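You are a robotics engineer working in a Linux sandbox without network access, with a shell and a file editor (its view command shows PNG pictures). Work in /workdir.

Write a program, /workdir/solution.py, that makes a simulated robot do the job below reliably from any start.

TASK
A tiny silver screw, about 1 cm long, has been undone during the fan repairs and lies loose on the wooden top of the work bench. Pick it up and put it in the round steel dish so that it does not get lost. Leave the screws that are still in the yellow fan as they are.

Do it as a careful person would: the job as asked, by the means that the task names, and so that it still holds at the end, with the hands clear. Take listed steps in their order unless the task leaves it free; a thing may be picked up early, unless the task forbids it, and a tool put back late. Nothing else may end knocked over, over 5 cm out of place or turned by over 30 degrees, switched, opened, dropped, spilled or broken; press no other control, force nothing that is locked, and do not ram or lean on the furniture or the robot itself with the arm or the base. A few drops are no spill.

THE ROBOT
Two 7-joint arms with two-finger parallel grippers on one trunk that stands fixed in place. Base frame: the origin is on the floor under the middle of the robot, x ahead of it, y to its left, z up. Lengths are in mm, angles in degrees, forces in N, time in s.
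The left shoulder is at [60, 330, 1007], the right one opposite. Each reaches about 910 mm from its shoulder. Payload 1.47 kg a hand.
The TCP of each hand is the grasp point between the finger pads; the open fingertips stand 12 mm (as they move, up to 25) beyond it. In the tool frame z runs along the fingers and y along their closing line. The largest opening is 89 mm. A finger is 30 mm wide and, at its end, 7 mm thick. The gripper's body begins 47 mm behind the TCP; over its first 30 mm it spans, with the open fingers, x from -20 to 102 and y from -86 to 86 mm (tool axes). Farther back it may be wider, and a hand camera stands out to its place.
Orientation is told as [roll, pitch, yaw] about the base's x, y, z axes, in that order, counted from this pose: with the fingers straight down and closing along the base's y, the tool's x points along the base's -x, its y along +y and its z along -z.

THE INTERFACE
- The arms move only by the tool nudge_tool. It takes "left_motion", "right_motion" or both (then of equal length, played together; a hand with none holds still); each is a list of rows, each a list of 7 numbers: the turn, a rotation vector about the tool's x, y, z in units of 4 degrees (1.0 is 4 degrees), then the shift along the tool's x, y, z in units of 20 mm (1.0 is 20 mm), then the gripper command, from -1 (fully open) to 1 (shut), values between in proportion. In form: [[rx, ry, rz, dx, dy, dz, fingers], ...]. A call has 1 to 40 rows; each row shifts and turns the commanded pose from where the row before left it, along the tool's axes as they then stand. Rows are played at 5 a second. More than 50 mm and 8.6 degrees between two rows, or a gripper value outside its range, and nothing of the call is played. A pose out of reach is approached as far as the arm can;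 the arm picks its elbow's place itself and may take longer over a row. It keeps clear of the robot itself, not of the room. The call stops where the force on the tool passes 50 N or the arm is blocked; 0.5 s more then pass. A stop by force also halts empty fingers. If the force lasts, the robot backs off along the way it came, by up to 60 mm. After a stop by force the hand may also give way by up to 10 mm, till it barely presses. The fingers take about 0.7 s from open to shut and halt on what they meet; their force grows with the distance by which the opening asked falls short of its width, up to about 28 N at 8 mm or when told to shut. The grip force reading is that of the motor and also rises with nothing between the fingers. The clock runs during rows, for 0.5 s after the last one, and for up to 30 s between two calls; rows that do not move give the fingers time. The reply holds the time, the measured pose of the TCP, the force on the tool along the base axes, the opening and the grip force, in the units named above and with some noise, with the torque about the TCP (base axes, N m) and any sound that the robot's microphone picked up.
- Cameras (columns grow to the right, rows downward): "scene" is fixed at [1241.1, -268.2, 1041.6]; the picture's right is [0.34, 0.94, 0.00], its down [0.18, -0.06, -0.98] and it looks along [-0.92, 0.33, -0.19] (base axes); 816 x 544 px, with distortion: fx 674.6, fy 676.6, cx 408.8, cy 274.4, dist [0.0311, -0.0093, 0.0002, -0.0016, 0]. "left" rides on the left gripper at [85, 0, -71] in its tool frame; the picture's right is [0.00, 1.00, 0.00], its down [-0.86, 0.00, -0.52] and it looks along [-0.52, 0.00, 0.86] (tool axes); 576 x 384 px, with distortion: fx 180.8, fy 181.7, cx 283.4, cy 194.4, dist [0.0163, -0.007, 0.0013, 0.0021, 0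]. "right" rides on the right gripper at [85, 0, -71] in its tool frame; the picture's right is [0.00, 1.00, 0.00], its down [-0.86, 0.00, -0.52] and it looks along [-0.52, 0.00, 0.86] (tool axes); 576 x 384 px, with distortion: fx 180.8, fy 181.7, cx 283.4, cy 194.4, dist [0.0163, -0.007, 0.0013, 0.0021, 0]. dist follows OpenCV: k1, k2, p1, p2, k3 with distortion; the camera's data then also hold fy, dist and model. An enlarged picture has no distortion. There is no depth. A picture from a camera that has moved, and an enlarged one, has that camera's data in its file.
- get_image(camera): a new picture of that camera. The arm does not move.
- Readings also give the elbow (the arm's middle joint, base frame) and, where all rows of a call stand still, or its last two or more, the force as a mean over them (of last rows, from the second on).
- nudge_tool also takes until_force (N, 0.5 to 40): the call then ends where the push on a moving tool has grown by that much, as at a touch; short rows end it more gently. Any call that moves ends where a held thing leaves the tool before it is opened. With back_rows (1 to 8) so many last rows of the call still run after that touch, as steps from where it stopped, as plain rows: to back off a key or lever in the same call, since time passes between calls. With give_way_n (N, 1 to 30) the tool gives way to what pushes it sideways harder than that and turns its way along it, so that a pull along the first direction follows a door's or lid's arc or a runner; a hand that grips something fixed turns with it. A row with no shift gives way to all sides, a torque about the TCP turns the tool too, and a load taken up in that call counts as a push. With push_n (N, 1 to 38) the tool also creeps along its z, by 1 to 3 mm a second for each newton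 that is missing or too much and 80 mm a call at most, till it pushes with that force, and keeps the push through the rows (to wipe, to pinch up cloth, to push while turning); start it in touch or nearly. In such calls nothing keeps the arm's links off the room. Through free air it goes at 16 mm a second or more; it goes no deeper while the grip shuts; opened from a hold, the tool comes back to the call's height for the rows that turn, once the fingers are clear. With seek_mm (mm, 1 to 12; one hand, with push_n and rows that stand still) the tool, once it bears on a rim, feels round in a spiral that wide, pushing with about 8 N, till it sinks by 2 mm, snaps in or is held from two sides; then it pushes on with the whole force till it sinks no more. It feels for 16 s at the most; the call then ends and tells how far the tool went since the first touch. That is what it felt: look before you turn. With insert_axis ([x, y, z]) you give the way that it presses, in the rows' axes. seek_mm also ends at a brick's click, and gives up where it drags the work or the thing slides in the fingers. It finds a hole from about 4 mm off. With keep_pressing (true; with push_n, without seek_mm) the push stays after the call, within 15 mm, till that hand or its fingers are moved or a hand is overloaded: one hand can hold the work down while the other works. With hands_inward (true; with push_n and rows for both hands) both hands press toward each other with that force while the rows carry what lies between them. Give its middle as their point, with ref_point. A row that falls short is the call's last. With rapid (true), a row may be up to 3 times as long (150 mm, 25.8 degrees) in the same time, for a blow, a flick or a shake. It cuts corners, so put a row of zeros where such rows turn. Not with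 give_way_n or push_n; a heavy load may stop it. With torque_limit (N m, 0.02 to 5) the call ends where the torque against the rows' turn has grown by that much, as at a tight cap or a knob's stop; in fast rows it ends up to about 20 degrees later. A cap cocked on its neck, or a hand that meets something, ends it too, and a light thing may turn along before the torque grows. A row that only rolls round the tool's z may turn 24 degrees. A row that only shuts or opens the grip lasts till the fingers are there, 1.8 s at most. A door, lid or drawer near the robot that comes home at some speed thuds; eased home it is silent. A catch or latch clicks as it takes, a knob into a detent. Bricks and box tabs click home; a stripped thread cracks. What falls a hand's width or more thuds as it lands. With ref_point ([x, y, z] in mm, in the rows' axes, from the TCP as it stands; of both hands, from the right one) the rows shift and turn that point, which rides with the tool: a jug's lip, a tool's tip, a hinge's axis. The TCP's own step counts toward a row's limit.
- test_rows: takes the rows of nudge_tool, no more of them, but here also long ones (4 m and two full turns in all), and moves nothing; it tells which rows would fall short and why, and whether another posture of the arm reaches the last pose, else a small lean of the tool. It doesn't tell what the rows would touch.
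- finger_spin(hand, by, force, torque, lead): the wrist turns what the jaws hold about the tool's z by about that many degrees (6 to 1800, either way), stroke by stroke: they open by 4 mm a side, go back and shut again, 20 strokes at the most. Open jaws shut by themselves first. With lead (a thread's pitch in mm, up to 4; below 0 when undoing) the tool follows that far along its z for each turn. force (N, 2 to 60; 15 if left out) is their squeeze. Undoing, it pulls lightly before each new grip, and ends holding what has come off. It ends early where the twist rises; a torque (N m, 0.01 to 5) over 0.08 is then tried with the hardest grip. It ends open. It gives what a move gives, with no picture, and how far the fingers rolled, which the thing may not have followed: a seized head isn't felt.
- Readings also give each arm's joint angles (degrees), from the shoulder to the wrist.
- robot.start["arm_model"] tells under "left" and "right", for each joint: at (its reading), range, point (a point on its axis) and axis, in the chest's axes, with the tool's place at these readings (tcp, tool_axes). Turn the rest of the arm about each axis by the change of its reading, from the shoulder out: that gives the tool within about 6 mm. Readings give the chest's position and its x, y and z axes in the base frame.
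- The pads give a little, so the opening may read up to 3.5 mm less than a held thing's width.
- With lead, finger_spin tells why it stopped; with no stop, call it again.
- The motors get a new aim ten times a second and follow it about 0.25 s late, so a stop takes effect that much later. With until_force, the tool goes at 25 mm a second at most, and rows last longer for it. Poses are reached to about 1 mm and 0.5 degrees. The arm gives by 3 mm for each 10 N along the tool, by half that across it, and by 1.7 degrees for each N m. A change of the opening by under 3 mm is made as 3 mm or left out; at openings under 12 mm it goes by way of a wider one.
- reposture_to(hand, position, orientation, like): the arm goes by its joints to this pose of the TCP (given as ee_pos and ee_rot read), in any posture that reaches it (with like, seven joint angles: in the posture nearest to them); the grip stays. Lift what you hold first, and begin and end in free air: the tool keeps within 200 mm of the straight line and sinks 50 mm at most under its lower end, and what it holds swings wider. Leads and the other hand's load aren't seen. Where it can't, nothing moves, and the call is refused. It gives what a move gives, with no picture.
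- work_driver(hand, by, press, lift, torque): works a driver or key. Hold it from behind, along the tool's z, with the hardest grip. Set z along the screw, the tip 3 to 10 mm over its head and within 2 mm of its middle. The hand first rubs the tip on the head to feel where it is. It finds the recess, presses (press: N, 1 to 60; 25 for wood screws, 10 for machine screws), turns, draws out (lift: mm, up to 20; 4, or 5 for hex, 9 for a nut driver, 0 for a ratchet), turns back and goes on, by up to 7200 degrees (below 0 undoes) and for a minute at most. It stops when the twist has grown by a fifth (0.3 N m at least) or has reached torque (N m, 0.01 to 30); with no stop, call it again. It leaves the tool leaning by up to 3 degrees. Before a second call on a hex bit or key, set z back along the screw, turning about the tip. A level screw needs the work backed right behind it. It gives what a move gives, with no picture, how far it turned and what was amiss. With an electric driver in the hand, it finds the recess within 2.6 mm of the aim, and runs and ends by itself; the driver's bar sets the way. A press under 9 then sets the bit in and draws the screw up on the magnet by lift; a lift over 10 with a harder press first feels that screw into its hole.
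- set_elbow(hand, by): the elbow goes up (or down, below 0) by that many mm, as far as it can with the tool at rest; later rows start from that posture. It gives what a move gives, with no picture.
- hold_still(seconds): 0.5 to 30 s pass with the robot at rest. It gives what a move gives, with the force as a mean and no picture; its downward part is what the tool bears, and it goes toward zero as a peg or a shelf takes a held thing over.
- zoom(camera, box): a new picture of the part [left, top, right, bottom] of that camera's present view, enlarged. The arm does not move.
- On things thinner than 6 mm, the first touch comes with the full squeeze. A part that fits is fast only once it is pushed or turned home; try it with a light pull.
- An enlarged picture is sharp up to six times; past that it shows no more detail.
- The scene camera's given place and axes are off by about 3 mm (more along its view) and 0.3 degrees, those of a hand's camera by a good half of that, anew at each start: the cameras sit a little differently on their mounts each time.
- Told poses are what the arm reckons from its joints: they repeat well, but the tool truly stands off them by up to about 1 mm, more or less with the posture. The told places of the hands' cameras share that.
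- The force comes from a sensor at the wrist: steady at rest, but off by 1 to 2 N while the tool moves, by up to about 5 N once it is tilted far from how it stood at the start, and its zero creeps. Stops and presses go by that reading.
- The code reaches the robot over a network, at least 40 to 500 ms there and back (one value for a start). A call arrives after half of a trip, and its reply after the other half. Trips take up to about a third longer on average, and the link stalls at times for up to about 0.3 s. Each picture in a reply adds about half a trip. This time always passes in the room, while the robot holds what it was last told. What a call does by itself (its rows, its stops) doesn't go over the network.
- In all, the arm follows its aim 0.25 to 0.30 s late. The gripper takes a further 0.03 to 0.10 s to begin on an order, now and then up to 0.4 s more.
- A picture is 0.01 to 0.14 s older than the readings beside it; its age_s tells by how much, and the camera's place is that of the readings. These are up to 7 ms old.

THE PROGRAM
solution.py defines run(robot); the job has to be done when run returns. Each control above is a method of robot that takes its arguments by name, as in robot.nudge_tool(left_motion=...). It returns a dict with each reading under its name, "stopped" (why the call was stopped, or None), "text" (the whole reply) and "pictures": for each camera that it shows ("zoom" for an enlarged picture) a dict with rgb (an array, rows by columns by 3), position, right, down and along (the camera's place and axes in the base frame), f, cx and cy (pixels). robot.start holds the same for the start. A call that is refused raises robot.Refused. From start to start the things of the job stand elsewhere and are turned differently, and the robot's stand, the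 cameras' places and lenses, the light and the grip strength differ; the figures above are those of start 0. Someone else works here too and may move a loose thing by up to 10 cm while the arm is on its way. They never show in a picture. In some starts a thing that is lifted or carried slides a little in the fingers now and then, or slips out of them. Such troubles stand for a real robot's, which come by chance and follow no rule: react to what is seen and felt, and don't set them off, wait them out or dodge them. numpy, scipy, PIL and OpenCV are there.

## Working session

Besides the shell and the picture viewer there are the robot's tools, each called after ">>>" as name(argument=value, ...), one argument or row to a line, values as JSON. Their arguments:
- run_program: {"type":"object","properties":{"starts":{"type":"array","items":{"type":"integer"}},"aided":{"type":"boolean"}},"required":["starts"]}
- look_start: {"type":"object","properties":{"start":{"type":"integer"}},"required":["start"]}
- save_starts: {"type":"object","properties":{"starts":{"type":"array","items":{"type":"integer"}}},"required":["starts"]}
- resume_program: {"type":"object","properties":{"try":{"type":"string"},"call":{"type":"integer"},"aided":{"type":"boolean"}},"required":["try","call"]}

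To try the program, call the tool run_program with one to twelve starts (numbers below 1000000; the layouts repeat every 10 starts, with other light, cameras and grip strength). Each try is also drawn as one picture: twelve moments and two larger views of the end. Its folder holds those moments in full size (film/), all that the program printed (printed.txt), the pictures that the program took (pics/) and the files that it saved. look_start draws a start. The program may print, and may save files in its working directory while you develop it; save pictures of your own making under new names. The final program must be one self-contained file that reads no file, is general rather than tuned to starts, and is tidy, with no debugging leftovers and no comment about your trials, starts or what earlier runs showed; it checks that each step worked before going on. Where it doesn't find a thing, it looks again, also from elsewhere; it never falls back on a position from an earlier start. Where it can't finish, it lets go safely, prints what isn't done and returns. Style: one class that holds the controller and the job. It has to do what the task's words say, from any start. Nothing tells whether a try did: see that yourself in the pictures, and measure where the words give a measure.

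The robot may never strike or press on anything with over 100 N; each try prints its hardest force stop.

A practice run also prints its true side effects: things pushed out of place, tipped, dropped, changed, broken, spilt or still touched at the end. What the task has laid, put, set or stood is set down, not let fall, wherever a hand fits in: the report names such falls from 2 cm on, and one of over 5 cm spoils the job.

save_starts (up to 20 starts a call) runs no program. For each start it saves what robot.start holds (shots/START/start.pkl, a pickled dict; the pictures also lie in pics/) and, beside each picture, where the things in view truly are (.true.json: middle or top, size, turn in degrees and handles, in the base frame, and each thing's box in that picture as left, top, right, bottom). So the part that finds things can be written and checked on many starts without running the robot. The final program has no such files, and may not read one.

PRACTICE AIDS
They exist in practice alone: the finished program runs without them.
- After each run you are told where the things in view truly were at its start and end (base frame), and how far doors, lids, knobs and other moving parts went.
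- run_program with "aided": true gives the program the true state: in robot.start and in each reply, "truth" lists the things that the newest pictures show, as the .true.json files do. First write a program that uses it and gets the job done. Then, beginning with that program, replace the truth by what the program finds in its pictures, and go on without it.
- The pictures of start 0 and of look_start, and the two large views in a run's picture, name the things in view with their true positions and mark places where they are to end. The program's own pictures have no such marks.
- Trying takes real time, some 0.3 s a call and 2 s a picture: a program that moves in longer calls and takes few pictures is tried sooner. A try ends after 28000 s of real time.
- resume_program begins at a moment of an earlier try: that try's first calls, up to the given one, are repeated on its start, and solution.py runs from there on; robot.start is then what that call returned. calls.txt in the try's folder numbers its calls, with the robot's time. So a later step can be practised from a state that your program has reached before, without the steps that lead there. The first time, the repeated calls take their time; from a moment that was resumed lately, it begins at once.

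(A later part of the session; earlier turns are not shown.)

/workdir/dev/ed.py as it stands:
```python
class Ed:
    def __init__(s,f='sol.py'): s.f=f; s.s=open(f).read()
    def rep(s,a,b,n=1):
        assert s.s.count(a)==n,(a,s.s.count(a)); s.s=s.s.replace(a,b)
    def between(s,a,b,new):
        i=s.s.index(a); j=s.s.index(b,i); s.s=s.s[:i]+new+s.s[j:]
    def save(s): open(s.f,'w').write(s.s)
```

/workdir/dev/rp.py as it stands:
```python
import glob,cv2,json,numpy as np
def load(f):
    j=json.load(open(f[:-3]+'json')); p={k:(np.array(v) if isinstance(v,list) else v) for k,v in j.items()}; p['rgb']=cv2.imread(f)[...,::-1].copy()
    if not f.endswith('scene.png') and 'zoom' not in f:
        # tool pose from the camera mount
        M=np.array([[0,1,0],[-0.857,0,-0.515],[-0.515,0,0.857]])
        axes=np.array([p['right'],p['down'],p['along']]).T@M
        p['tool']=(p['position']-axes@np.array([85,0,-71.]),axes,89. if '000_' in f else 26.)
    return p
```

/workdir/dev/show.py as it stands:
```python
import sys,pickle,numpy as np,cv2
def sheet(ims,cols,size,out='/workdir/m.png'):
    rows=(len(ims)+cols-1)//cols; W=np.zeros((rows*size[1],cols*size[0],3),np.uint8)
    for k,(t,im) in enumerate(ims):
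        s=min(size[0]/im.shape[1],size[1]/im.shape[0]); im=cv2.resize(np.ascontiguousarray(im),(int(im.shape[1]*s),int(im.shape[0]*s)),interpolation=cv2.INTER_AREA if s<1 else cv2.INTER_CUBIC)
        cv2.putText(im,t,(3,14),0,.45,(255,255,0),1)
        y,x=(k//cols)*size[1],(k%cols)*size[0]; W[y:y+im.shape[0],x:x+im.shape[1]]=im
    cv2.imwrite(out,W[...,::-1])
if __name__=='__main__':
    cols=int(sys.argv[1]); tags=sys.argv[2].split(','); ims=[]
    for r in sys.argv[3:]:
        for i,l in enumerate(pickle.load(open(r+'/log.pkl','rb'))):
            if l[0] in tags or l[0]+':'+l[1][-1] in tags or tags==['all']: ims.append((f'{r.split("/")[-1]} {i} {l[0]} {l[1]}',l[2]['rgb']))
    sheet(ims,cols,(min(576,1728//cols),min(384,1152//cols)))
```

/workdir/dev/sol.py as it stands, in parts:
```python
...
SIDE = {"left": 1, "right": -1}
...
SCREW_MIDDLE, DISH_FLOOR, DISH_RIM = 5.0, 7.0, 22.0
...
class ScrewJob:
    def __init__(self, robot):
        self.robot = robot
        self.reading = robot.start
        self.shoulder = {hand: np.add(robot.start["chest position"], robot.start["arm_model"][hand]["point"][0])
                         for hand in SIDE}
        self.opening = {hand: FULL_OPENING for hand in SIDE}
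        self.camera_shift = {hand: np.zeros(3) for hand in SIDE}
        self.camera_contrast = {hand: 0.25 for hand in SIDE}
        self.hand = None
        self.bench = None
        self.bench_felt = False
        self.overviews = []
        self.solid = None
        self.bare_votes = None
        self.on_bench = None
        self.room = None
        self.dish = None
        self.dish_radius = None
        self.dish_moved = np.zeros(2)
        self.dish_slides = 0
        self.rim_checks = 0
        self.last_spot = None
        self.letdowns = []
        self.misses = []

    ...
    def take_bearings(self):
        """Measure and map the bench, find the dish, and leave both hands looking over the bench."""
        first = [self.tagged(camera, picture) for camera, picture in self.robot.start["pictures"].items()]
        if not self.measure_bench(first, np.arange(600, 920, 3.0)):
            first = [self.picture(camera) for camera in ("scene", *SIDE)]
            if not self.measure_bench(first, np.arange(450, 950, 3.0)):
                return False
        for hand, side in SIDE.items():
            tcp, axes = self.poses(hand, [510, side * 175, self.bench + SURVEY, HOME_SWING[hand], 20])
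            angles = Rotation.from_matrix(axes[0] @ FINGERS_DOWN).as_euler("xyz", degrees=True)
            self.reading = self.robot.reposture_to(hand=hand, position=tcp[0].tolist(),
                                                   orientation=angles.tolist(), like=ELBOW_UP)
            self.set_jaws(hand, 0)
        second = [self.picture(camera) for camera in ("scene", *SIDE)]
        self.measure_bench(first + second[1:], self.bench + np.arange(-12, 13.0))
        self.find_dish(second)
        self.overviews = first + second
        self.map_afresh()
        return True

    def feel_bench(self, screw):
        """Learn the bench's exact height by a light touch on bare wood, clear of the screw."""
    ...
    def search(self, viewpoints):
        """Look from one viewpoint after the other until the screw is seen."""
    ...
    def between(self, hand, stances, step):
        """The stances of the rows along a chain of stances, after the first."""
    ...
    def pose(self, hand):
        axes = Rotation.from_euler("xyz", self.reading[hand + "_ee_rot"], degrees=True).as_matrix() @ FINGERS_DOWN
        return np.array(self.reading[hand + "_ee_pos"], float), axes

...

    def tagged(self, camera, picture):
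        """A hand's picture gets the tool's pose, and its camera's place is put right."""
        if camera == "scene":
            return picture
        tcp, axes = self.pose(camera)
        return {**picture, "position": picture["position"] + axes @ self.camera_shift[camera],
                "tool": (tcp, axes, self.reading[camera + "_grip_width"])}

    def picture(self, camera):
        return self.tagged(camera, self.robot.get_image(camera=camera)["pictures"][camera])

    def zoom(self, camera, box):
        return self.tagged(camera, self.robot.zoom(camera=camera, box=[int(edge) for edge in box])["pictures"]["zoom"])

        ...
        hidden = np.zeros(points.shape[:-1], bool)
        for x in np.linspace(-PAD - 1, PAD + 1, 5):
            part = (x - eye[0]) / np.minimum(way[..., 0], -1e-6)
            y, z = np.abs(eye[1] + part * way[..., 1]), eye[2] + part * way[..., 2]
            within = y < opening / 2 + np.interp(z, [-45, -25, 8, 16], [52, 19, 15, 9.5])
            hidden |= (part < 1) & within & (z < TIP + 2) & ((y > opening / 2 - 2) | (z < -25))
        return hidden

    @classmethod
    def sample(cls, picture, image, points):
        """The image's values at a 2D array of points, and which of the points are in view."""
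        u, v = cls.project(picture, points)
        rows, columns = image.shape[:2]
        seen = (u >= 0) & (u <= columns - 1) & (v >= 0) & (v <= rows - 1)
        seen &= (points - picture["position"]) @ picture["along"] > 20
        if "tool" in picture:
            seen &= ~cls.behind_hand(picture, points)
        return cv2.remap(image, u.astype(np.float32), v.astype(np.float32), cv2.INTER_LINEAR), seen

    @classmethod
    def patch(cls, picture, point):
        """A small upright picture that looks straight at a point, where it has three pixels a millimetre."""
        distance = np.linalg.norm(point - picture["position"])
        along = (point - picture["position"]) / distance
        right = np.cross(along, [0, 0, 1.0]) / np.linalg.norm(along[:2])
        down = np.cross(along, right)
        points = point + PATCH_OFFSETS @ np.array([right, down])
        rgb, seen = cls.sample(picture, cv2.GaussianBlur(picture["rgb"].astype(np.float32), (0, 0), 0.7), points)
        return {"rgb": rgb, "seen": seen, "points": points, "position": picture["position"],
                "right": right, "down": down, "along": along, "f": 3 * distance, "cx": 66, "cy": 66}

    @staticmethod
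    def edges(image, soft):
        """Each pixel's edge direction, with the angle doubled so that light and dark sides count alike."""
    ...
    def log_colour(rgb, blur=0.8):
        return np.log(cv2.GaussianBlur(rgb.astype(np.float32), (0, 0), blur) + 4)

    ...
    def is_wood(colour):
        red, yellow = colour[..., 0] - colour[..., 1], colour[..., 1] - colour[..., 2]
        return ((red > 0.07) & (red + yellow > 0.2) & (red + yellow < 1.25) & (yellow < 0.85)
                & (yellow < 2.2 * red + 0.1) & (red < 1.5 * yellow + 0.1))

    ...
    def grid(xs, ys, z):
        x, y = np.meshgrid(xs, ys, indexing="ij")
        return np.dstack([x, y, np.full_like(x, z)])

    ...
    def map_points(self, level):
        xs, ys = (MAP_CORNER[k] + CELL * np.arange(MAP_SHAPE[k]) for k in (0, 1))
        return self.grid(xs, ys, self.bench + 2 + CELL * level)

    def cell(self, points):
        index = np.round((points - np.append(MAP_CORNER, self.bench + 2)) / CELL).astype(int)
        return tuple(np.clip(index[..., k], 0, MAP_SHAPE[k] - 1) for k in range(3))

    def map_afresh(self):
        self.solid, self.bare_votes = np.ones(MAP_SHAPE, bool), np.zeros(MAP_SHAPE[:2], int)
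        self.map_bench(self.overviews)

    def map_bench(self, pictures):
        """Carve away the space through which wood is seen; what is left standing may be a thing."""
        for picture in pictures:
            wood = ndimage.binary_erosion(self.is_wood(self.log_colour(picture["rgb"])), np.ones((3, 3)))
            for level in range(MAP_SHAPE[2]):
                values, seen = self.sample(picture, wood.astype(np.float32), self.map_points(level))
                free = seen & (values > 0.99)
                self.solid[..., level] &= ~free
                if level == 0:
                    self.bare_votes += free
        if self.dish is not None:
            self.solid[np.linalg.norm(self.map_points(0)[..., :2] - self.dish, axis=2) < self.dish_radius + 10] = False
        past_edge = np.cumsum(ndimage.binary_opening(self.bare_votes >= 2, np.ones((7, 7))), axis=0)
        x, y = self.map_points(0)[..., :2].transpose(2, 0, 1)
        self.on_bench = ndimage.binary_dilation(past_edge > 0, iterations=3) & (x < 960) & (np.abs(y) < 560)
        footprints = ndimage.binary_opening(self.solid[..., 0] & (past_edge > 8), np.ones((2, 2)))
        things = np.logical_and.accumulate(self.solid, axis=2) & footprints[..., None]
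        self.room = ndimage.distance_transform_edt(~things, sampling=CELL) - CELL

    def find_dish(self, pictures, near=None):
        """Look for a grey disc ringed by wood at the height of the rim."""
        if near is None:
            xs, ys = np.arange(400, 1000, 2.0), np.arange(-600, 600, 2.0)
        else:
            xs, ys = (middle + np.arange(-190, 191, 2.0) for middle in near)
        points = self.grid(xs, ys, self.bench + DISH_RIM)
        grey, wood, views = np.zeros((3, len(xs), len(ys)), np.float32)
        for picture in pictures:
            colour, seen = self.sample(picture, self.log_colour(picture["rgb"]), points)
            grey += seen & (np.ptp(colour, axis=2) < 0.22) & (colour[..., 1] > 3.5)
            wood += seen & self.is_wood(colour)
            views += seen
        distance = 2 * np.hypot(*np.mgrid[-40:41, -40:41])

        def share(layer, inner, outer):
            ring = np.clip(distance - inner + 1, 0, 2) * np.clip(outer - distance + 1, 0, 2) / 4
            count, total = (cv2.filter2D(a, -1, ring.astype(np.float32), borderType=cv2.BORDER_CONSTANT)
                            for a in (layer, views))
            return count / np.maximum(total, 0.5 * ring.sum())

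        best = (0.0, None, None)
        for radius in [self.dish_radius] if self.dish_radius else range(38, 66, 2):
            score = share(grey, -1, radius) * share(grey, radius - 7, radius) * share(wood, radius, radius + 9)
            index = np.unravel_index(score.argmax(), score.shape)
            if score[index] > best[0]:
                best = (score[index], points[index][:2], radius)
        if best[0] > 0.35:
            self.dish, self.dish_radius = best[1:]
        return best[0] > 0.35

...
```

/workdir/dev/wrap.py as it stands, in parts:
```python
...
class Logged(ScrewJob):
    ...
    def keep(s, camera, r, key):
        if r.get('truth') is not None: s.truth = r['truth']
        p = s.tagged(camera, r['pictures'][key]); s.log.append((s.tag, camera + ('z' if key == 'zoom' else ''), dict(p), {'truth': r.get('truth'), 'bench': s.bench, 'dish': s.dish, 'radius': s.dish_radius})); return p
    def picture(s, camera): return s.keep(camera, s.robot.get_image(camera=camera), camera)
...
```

View /workdir/m.png

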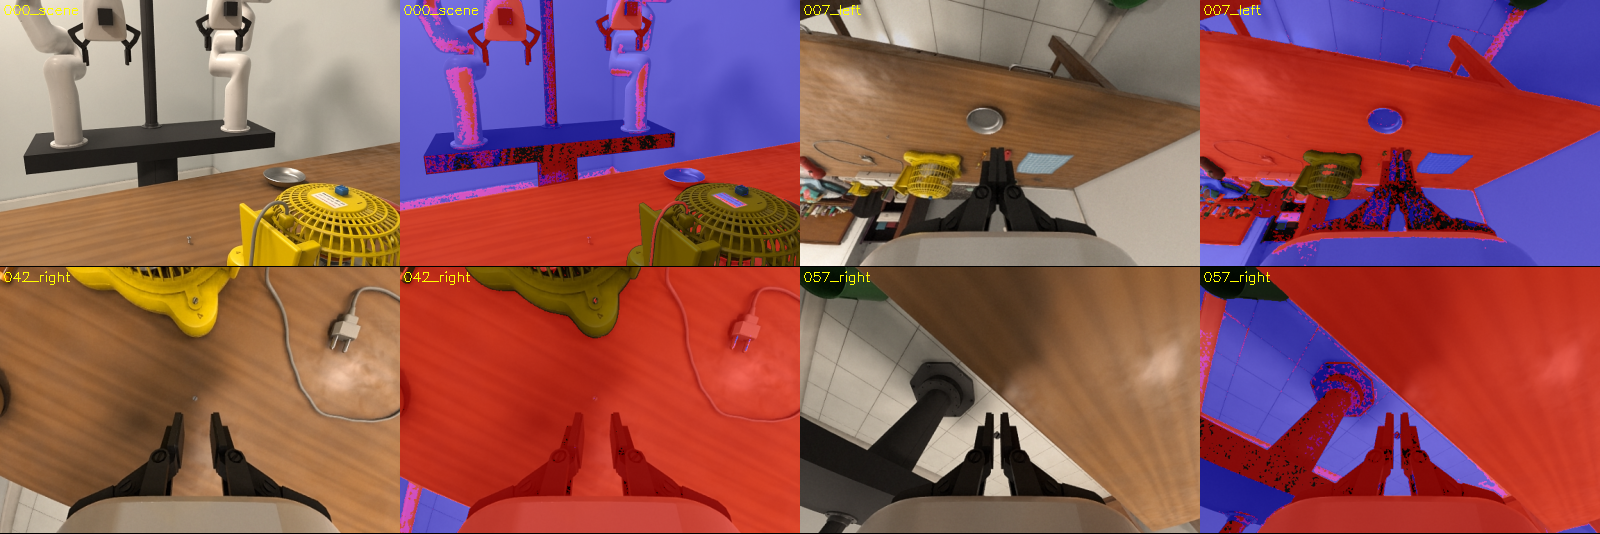

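>>> save_starts(
  starts=[200,201,202,203,204,205,206,207,208,209,210,211,212,213,214,215,216,217,218,219],
)

```text
shots/200: start.pkl, pics/000_scene.true.json, pics/000_right.true.json, pics/000_left.true.json
shots/201: start.pkl, pics/000_scene.true.json, pics/000_right.true.json, pics/000_left.true.json
shots/202: start.pkl, pics/000_scene.true.json, pics/000_right.true.json, pics/000_left.true.json
shots/203: start.pkl, pics/000_scene.true.json, pics/000_right.true.json, pics/000_left.true.json
shots/204: start.pkl, pics/000_scene.true.json, pics/000_right.true.json, pics/000_left.true.json
shots/205: start.pkl, pics/000_scene.true.json, pics/000_right.true.json, pics/000_left.true.json
shots/206: start.pkl, pics/000_scene.true.json, pics/000_right.true.json, pics/000_left.true.json
shots/207: start.pkl, pics/000_scene.true.json, pics/000_right.true.json, pics/000_left.true.json
shots/208: start.pkl, pics/000_scene.true.json, pics/000_right.true.json, pics/000_left.true.json
shots/209: start.pkl, pics/000_scene.true.json, pics/000_right.true.json, pics/000_left.true.json
shots/210: start.pkl, pics/000_scene.true.json, pics/000_right.true.json, pics/000_left.true.json
shots/211: start.pkl, pics/000_scene.true.json, pics/000_right.true.json, pics/000_left.true.json
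shots/212: start.pkl, pics/000_scene.true.json, pics/000_right.true.json, pics/000_left.true.json
shots/213: start.pkl, pics/000_scene.true.json, pics/000_right.true.json, pics/000_left.true.json
shots/214: start.pkl, pics/000_scene.true.json, pics/000_right.true.json, pics/000_left.true.json
shots/215: start.pkl, pics/000_scene.true.json, pics/000_right.true.json, pics/000_left.true.json
shots/216: start.pkl, pics/000_scene.true.json, pics/000_right.true.json, pics/000_left.true.json
shots/217: start.pkl, pics/000_scene.true.json, pics/000_right.true.json, pics/000_left.true.json
shots/218: start.pkl, pics/000_scene.true.json, pics/000_right.true.json, pics/000_left.true.json
shots/219: start.pkl, pics/000_scene.true.json, pics/000_right.true.json, pics/000_left.true.json
```

```bash
cd /workdir/dev; cat > cast.py <<'E'
from rp import *
from sol import *
import re,pickle
D=np.array([(668,88),(659,184),(693,-88),(680,280),(674,20),(628,169),(643,237),(663,259),(656,-36),(588,-93)])
S={}
for d in glob.glob('/workdir/shots/*/pics/')+glob.glob('/workdir/runs/*/pics/'):
    S.setdefault(int(re.search(r'(\d+)/pics',d).group(1)),d)
J=ScrewJob; R=[]
for s,d in sorted(S.items()):
    for cam in('scene','left','right'):
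        try: p=load(d+f'000_{cam}.png')
        except Exception: continue
        c=J.log_colour(p['rgb'])
        def med(P):
            v,seen=J.sample(p,c,P); v=v[seen]
            if len(v)<20: return [np.nan]*3
            return np.median(np.c_[v[:,0]-v[:,1],v[:,1]-v[:,2],v[:,1]],axis=0)
        w=med(J.grid(np.arange(570,800,5.),np.arange(-350,350,5.),760))
        dish=med(J.grid(D[s%10,0]+np.arange(-25,26.),D[s%10,1]+np.arange(-25,26.),782))
        fl=med(J.grid(np.arange(150,450,5.),np.arange(-500,500,10.),0))
        R.append((s,cam,*w,*dish,*fl))
pickle.dump(R,open('cast.pkl','wb'))
A=np.array([r[2:] for r in R],float); cams=np.array([r[1] for r in R])
print(len(S))
import matplotlib
E
python cast.py 2>&1 | tail -2; python - <<'E'
import pickle,numpy as np
R=pickle.load(open('/workdir/dev/cast.pkl','rb'))
A=np.array([r[2:] for r in R],float); cams=np.array([r[1] for r in R])
q=lambda x: np.round(np.nanpercentile(x,[0,5,50,95,100]),2)
for c in('scene','left','right'):
    a=A[cams==c]; print(c)
    for n,x in dict(wood_r=a[:,0],wood_y=a[:,1],wood_l=a[:,2],dish_r=a[:,3],dish_y=a[:,4],floor_r=a[:,6],floor_y=a[:,7],wf_r=a[:,0]-a[:,6],wf_y=a[:,1]-a[:,7],wd_r=a[:,0]-a[:,3],wd_y=a[:,1]-a[:,4]).items(): print('  ',n,q(x))
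for r in R:
    if r[0] in(12121,): print(r[:2],np.round(r[2:],2))
o=np.argsort(-(A[:,0]+A[:,1])); print([(R[i][0],R[i][1],round(A[i,0]+A[i,1],2)) for i in o[:12]]); print([(R[i][0],R[i][1],round(A[i,0]+A[i,1],2)) for i in o[::-1][:12]])
E
```

```text
    import matplotlib
ModuleNotFoundError: No module named 'matplotlib'
scene
   wood_r [0.16 0.2  0.28 0.34 0.41]
   wood_y [0.22 0.25 0.37 0.46 0.48]
   wood_l [4.3  4.43 4.6  4.78 4.99]
   dish_r [-0.1  -0.06 -0.01  0.05  0.14]
   dish_y [-0.08 -0.03  0.03  0.09  1.32]
   floor_r [0.08 0.13 0.28 0.33 0.33]
   floor_y [0.09 0.14 0.43 2.14 3.02]
   wf_r [-0.02 -0.02  0.01  0.1   0.15]
   wf_y [-2.55 -1.76 -0.    0.12  0.13]
   wd_r [0.12 0.24 0.29 0.32 0.33]
   wd_y [-0.95  0.27  0.35  0.4   0.42]
left
   wood_r [0.16 0.19 0.27 0.35 0.37]
   wood_y [0.2  0.26 0.38 0.49 0.95]
   wood_l [4.28 4.46 4.64 4.89 5.08]
   dish_r [-0.12 -0.05  0.    0.05  0.07]
   dish_y [-0.03 -0.    0.05  0.09  0.19]
   floor_r [-0.14 -0.06 -0.01  0.03  0.06]
   floor_y [-0.03 -0.    0.05  0.1   0.5 ]
   wf_r [0.19 0.23 0.3  0.33 0.33]
   wf_y [0.16 0.22 0.34 0.41 0.45]
   wd_r [0.16 0.21 0.28 0.31 0.32]
   wd_y [0.14 0.22 0.32 0.41 0.43]
right
   wood_r [0.18 0.26 0.3  0.37 0.45]
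   wood_y [0.33 0.4  0.45 0.53 0.6 ]
   wood_l [4.25 4.38 4.56 4.72 4.84]
   dish_r [-0.15 -0.07 -0.01  0.06  0.13]
   dish_y [-0.08 -0.01  0.04  0.11  0.19]
   floor_r [-0.14 -0.07 -0.02  0.04  0.12]
   floor_y [-0.06 -0.    0.04  0.1   0.17]
   wf_r [0.31 0.32 0.33 0.34 0.34]
   wf_y [0.38 0.39 0.41 0.43 0.44]
   wd_r [0.3  0.31 0.32 0.33 0.35]
   wd_y [0.36 0.39 0.42 0.43 0.45]
(12121, 'scene') [0.35 0.45 4.74 0.06 0.1  4.87  nan  nan  nan]
(12121, 'left') [0.37 0.48 4.67 0.07 0.1  4.58 0.06 0.1  5.12]
(12121, 'right') [0.4  0.52 4.69 0.08 0.1  4.75 0.07 0.1  5.15]
[(12, 'left', np.float64(1.3)), (202, 'right', np.float64(1.04)), (217, 'right', np.float64(1.0)), (202, 'left', np.float64(0.94)), (12121, 'right', np.float64(0.91)), (40, 'right', np.float64(0.9)), (25, 'right', np.float64(0.9)), (4, 'right', np.float64(0.9)), (18, 'right', np.float64(0.89)), (216, 'right', np.float64(0.88)), (45, 'scene', np.float64(0.88)), (200, 'right', np.float64(0.88))]
[(37, 'left', np.float64(0.36)), (53, 'left', np.float64(0.4)), (58, 'scene', np.float64(0.41)), (78, 'scene', np.float64(0.42)), (17, 'scene', np.float64(0.43)), (107, 'left', np.float64(0.44)), (73, 'scene', np.float64(0.44)), (2, 'scene', np.float64(0.45)), (106, 'left', np.float64(0.45)), (13, 'left', np.float64(0.45)), (66, 'left', np.float64(0.45)), (7, 'left', np.float64(0.46))]
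```

```bash
cd /workdir/dev; cat > wb.py <<'E'
from rp import *
from sol import *
import pickle,re
R=pickle.load(open('cast.pkl','rb'))
S={}
for d in glob.glob('/workdir/shots/*/pics/')+glob.glob('/workdir/runs/*/pics/'):
    S.setdefault(int(re.search(r'(\d+)/pics',d).group(1)),d)
def est(rgb):
    c=ScrewJob.log_colour(rgb,1.5)[(rgb.min(2)>50)&(rgb.max(2)<245)]
    c=c[np.ptp(c,axis=1)<0.5]; c=c-c[:,1:2]
    w=c[:,0]-c[:,2]
    return np.median(c[w<=np.median(w)],axis=0),len(c)/rgb[...,0].size
out=[]
for r in R:
    n,f=est(cv2.imread(S[r[0]]+f'000_{r[1]}.png')[...,::-1])
    out.append((n[0],-n[2],f))
O=np.array(out); A=np.array([r[2:] for r in R],float); cams=np.array([r[1] for r in R])
q=lambda x: np.round(np.nanpercentile(x,[0,5,50,95,100]),2)
for c in('scene','left','right'):
    a=A[cams==c];o=O[cams==c]; print(c,len(a))
    for n,x in dict(frac=o[:,2],est_r=o[:,0],est_y=o[:,1],wood_r=a[:,0]-o[:,0],wood_y=a[:,1]-o[:,1],dish_r=a[:,3]-o[:,0],dish_y=a[:,4]-o[:,1]).items(): print('  ',n,q(x))
E
python wb.py
```

```text
scene 110
   frac [0.49 0.55 0.64 0.74 0.86]
   est_r [-0.1  -0.08 -0.03  0.02  0.09]
   est_y [-0.07 -0.04  0.03  0.08  0.09]
   wood_r [0.24 0.27 0.31 0.33 0.34]
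   wood_y [0.25 0.28 0.36 0.4  0.42]
   dish_r [0.   0.01 0.02 0.03 0.16]
   dish_y [-0.01 -0.01  0.    0.01  1.29]
left 110
   frac [0.03 0.51 0.61 0.68 0.73]
   est_r [-0.14 -0.07 -0.02  0.03  0.05]
   est_y [-0.04 -0.01  0.03  0.08  0.43]
   wood_r [0.19 0.23 0.3  0.33 0.39]
   wood_y [0.17 0.23 0.35 0.42 0.53]
   dish_r [0.01 0.01 0.02 0.03 0.04]
   dish_y [-0.02  0.    0.01  0.03  0.04]
right 110
   frac [0.4  0.45 0.58 0.64 0.7 ]
   est_r [-0.14 -0.07 -0.02  0.04  0.12]
   est_y [-0.06 -0.01  0.04  0.1   0.16]
   wood_r [0.31 0.32 0.33 0.33 0.34]
   wood_y [0.38 0.39 0.42 0.44 0.45]
   dish_r [-0.02 -0.01  0.    0.02  0.04]
   dish_y [-0.01 -0.01 -0.    0.02  0.07]
```

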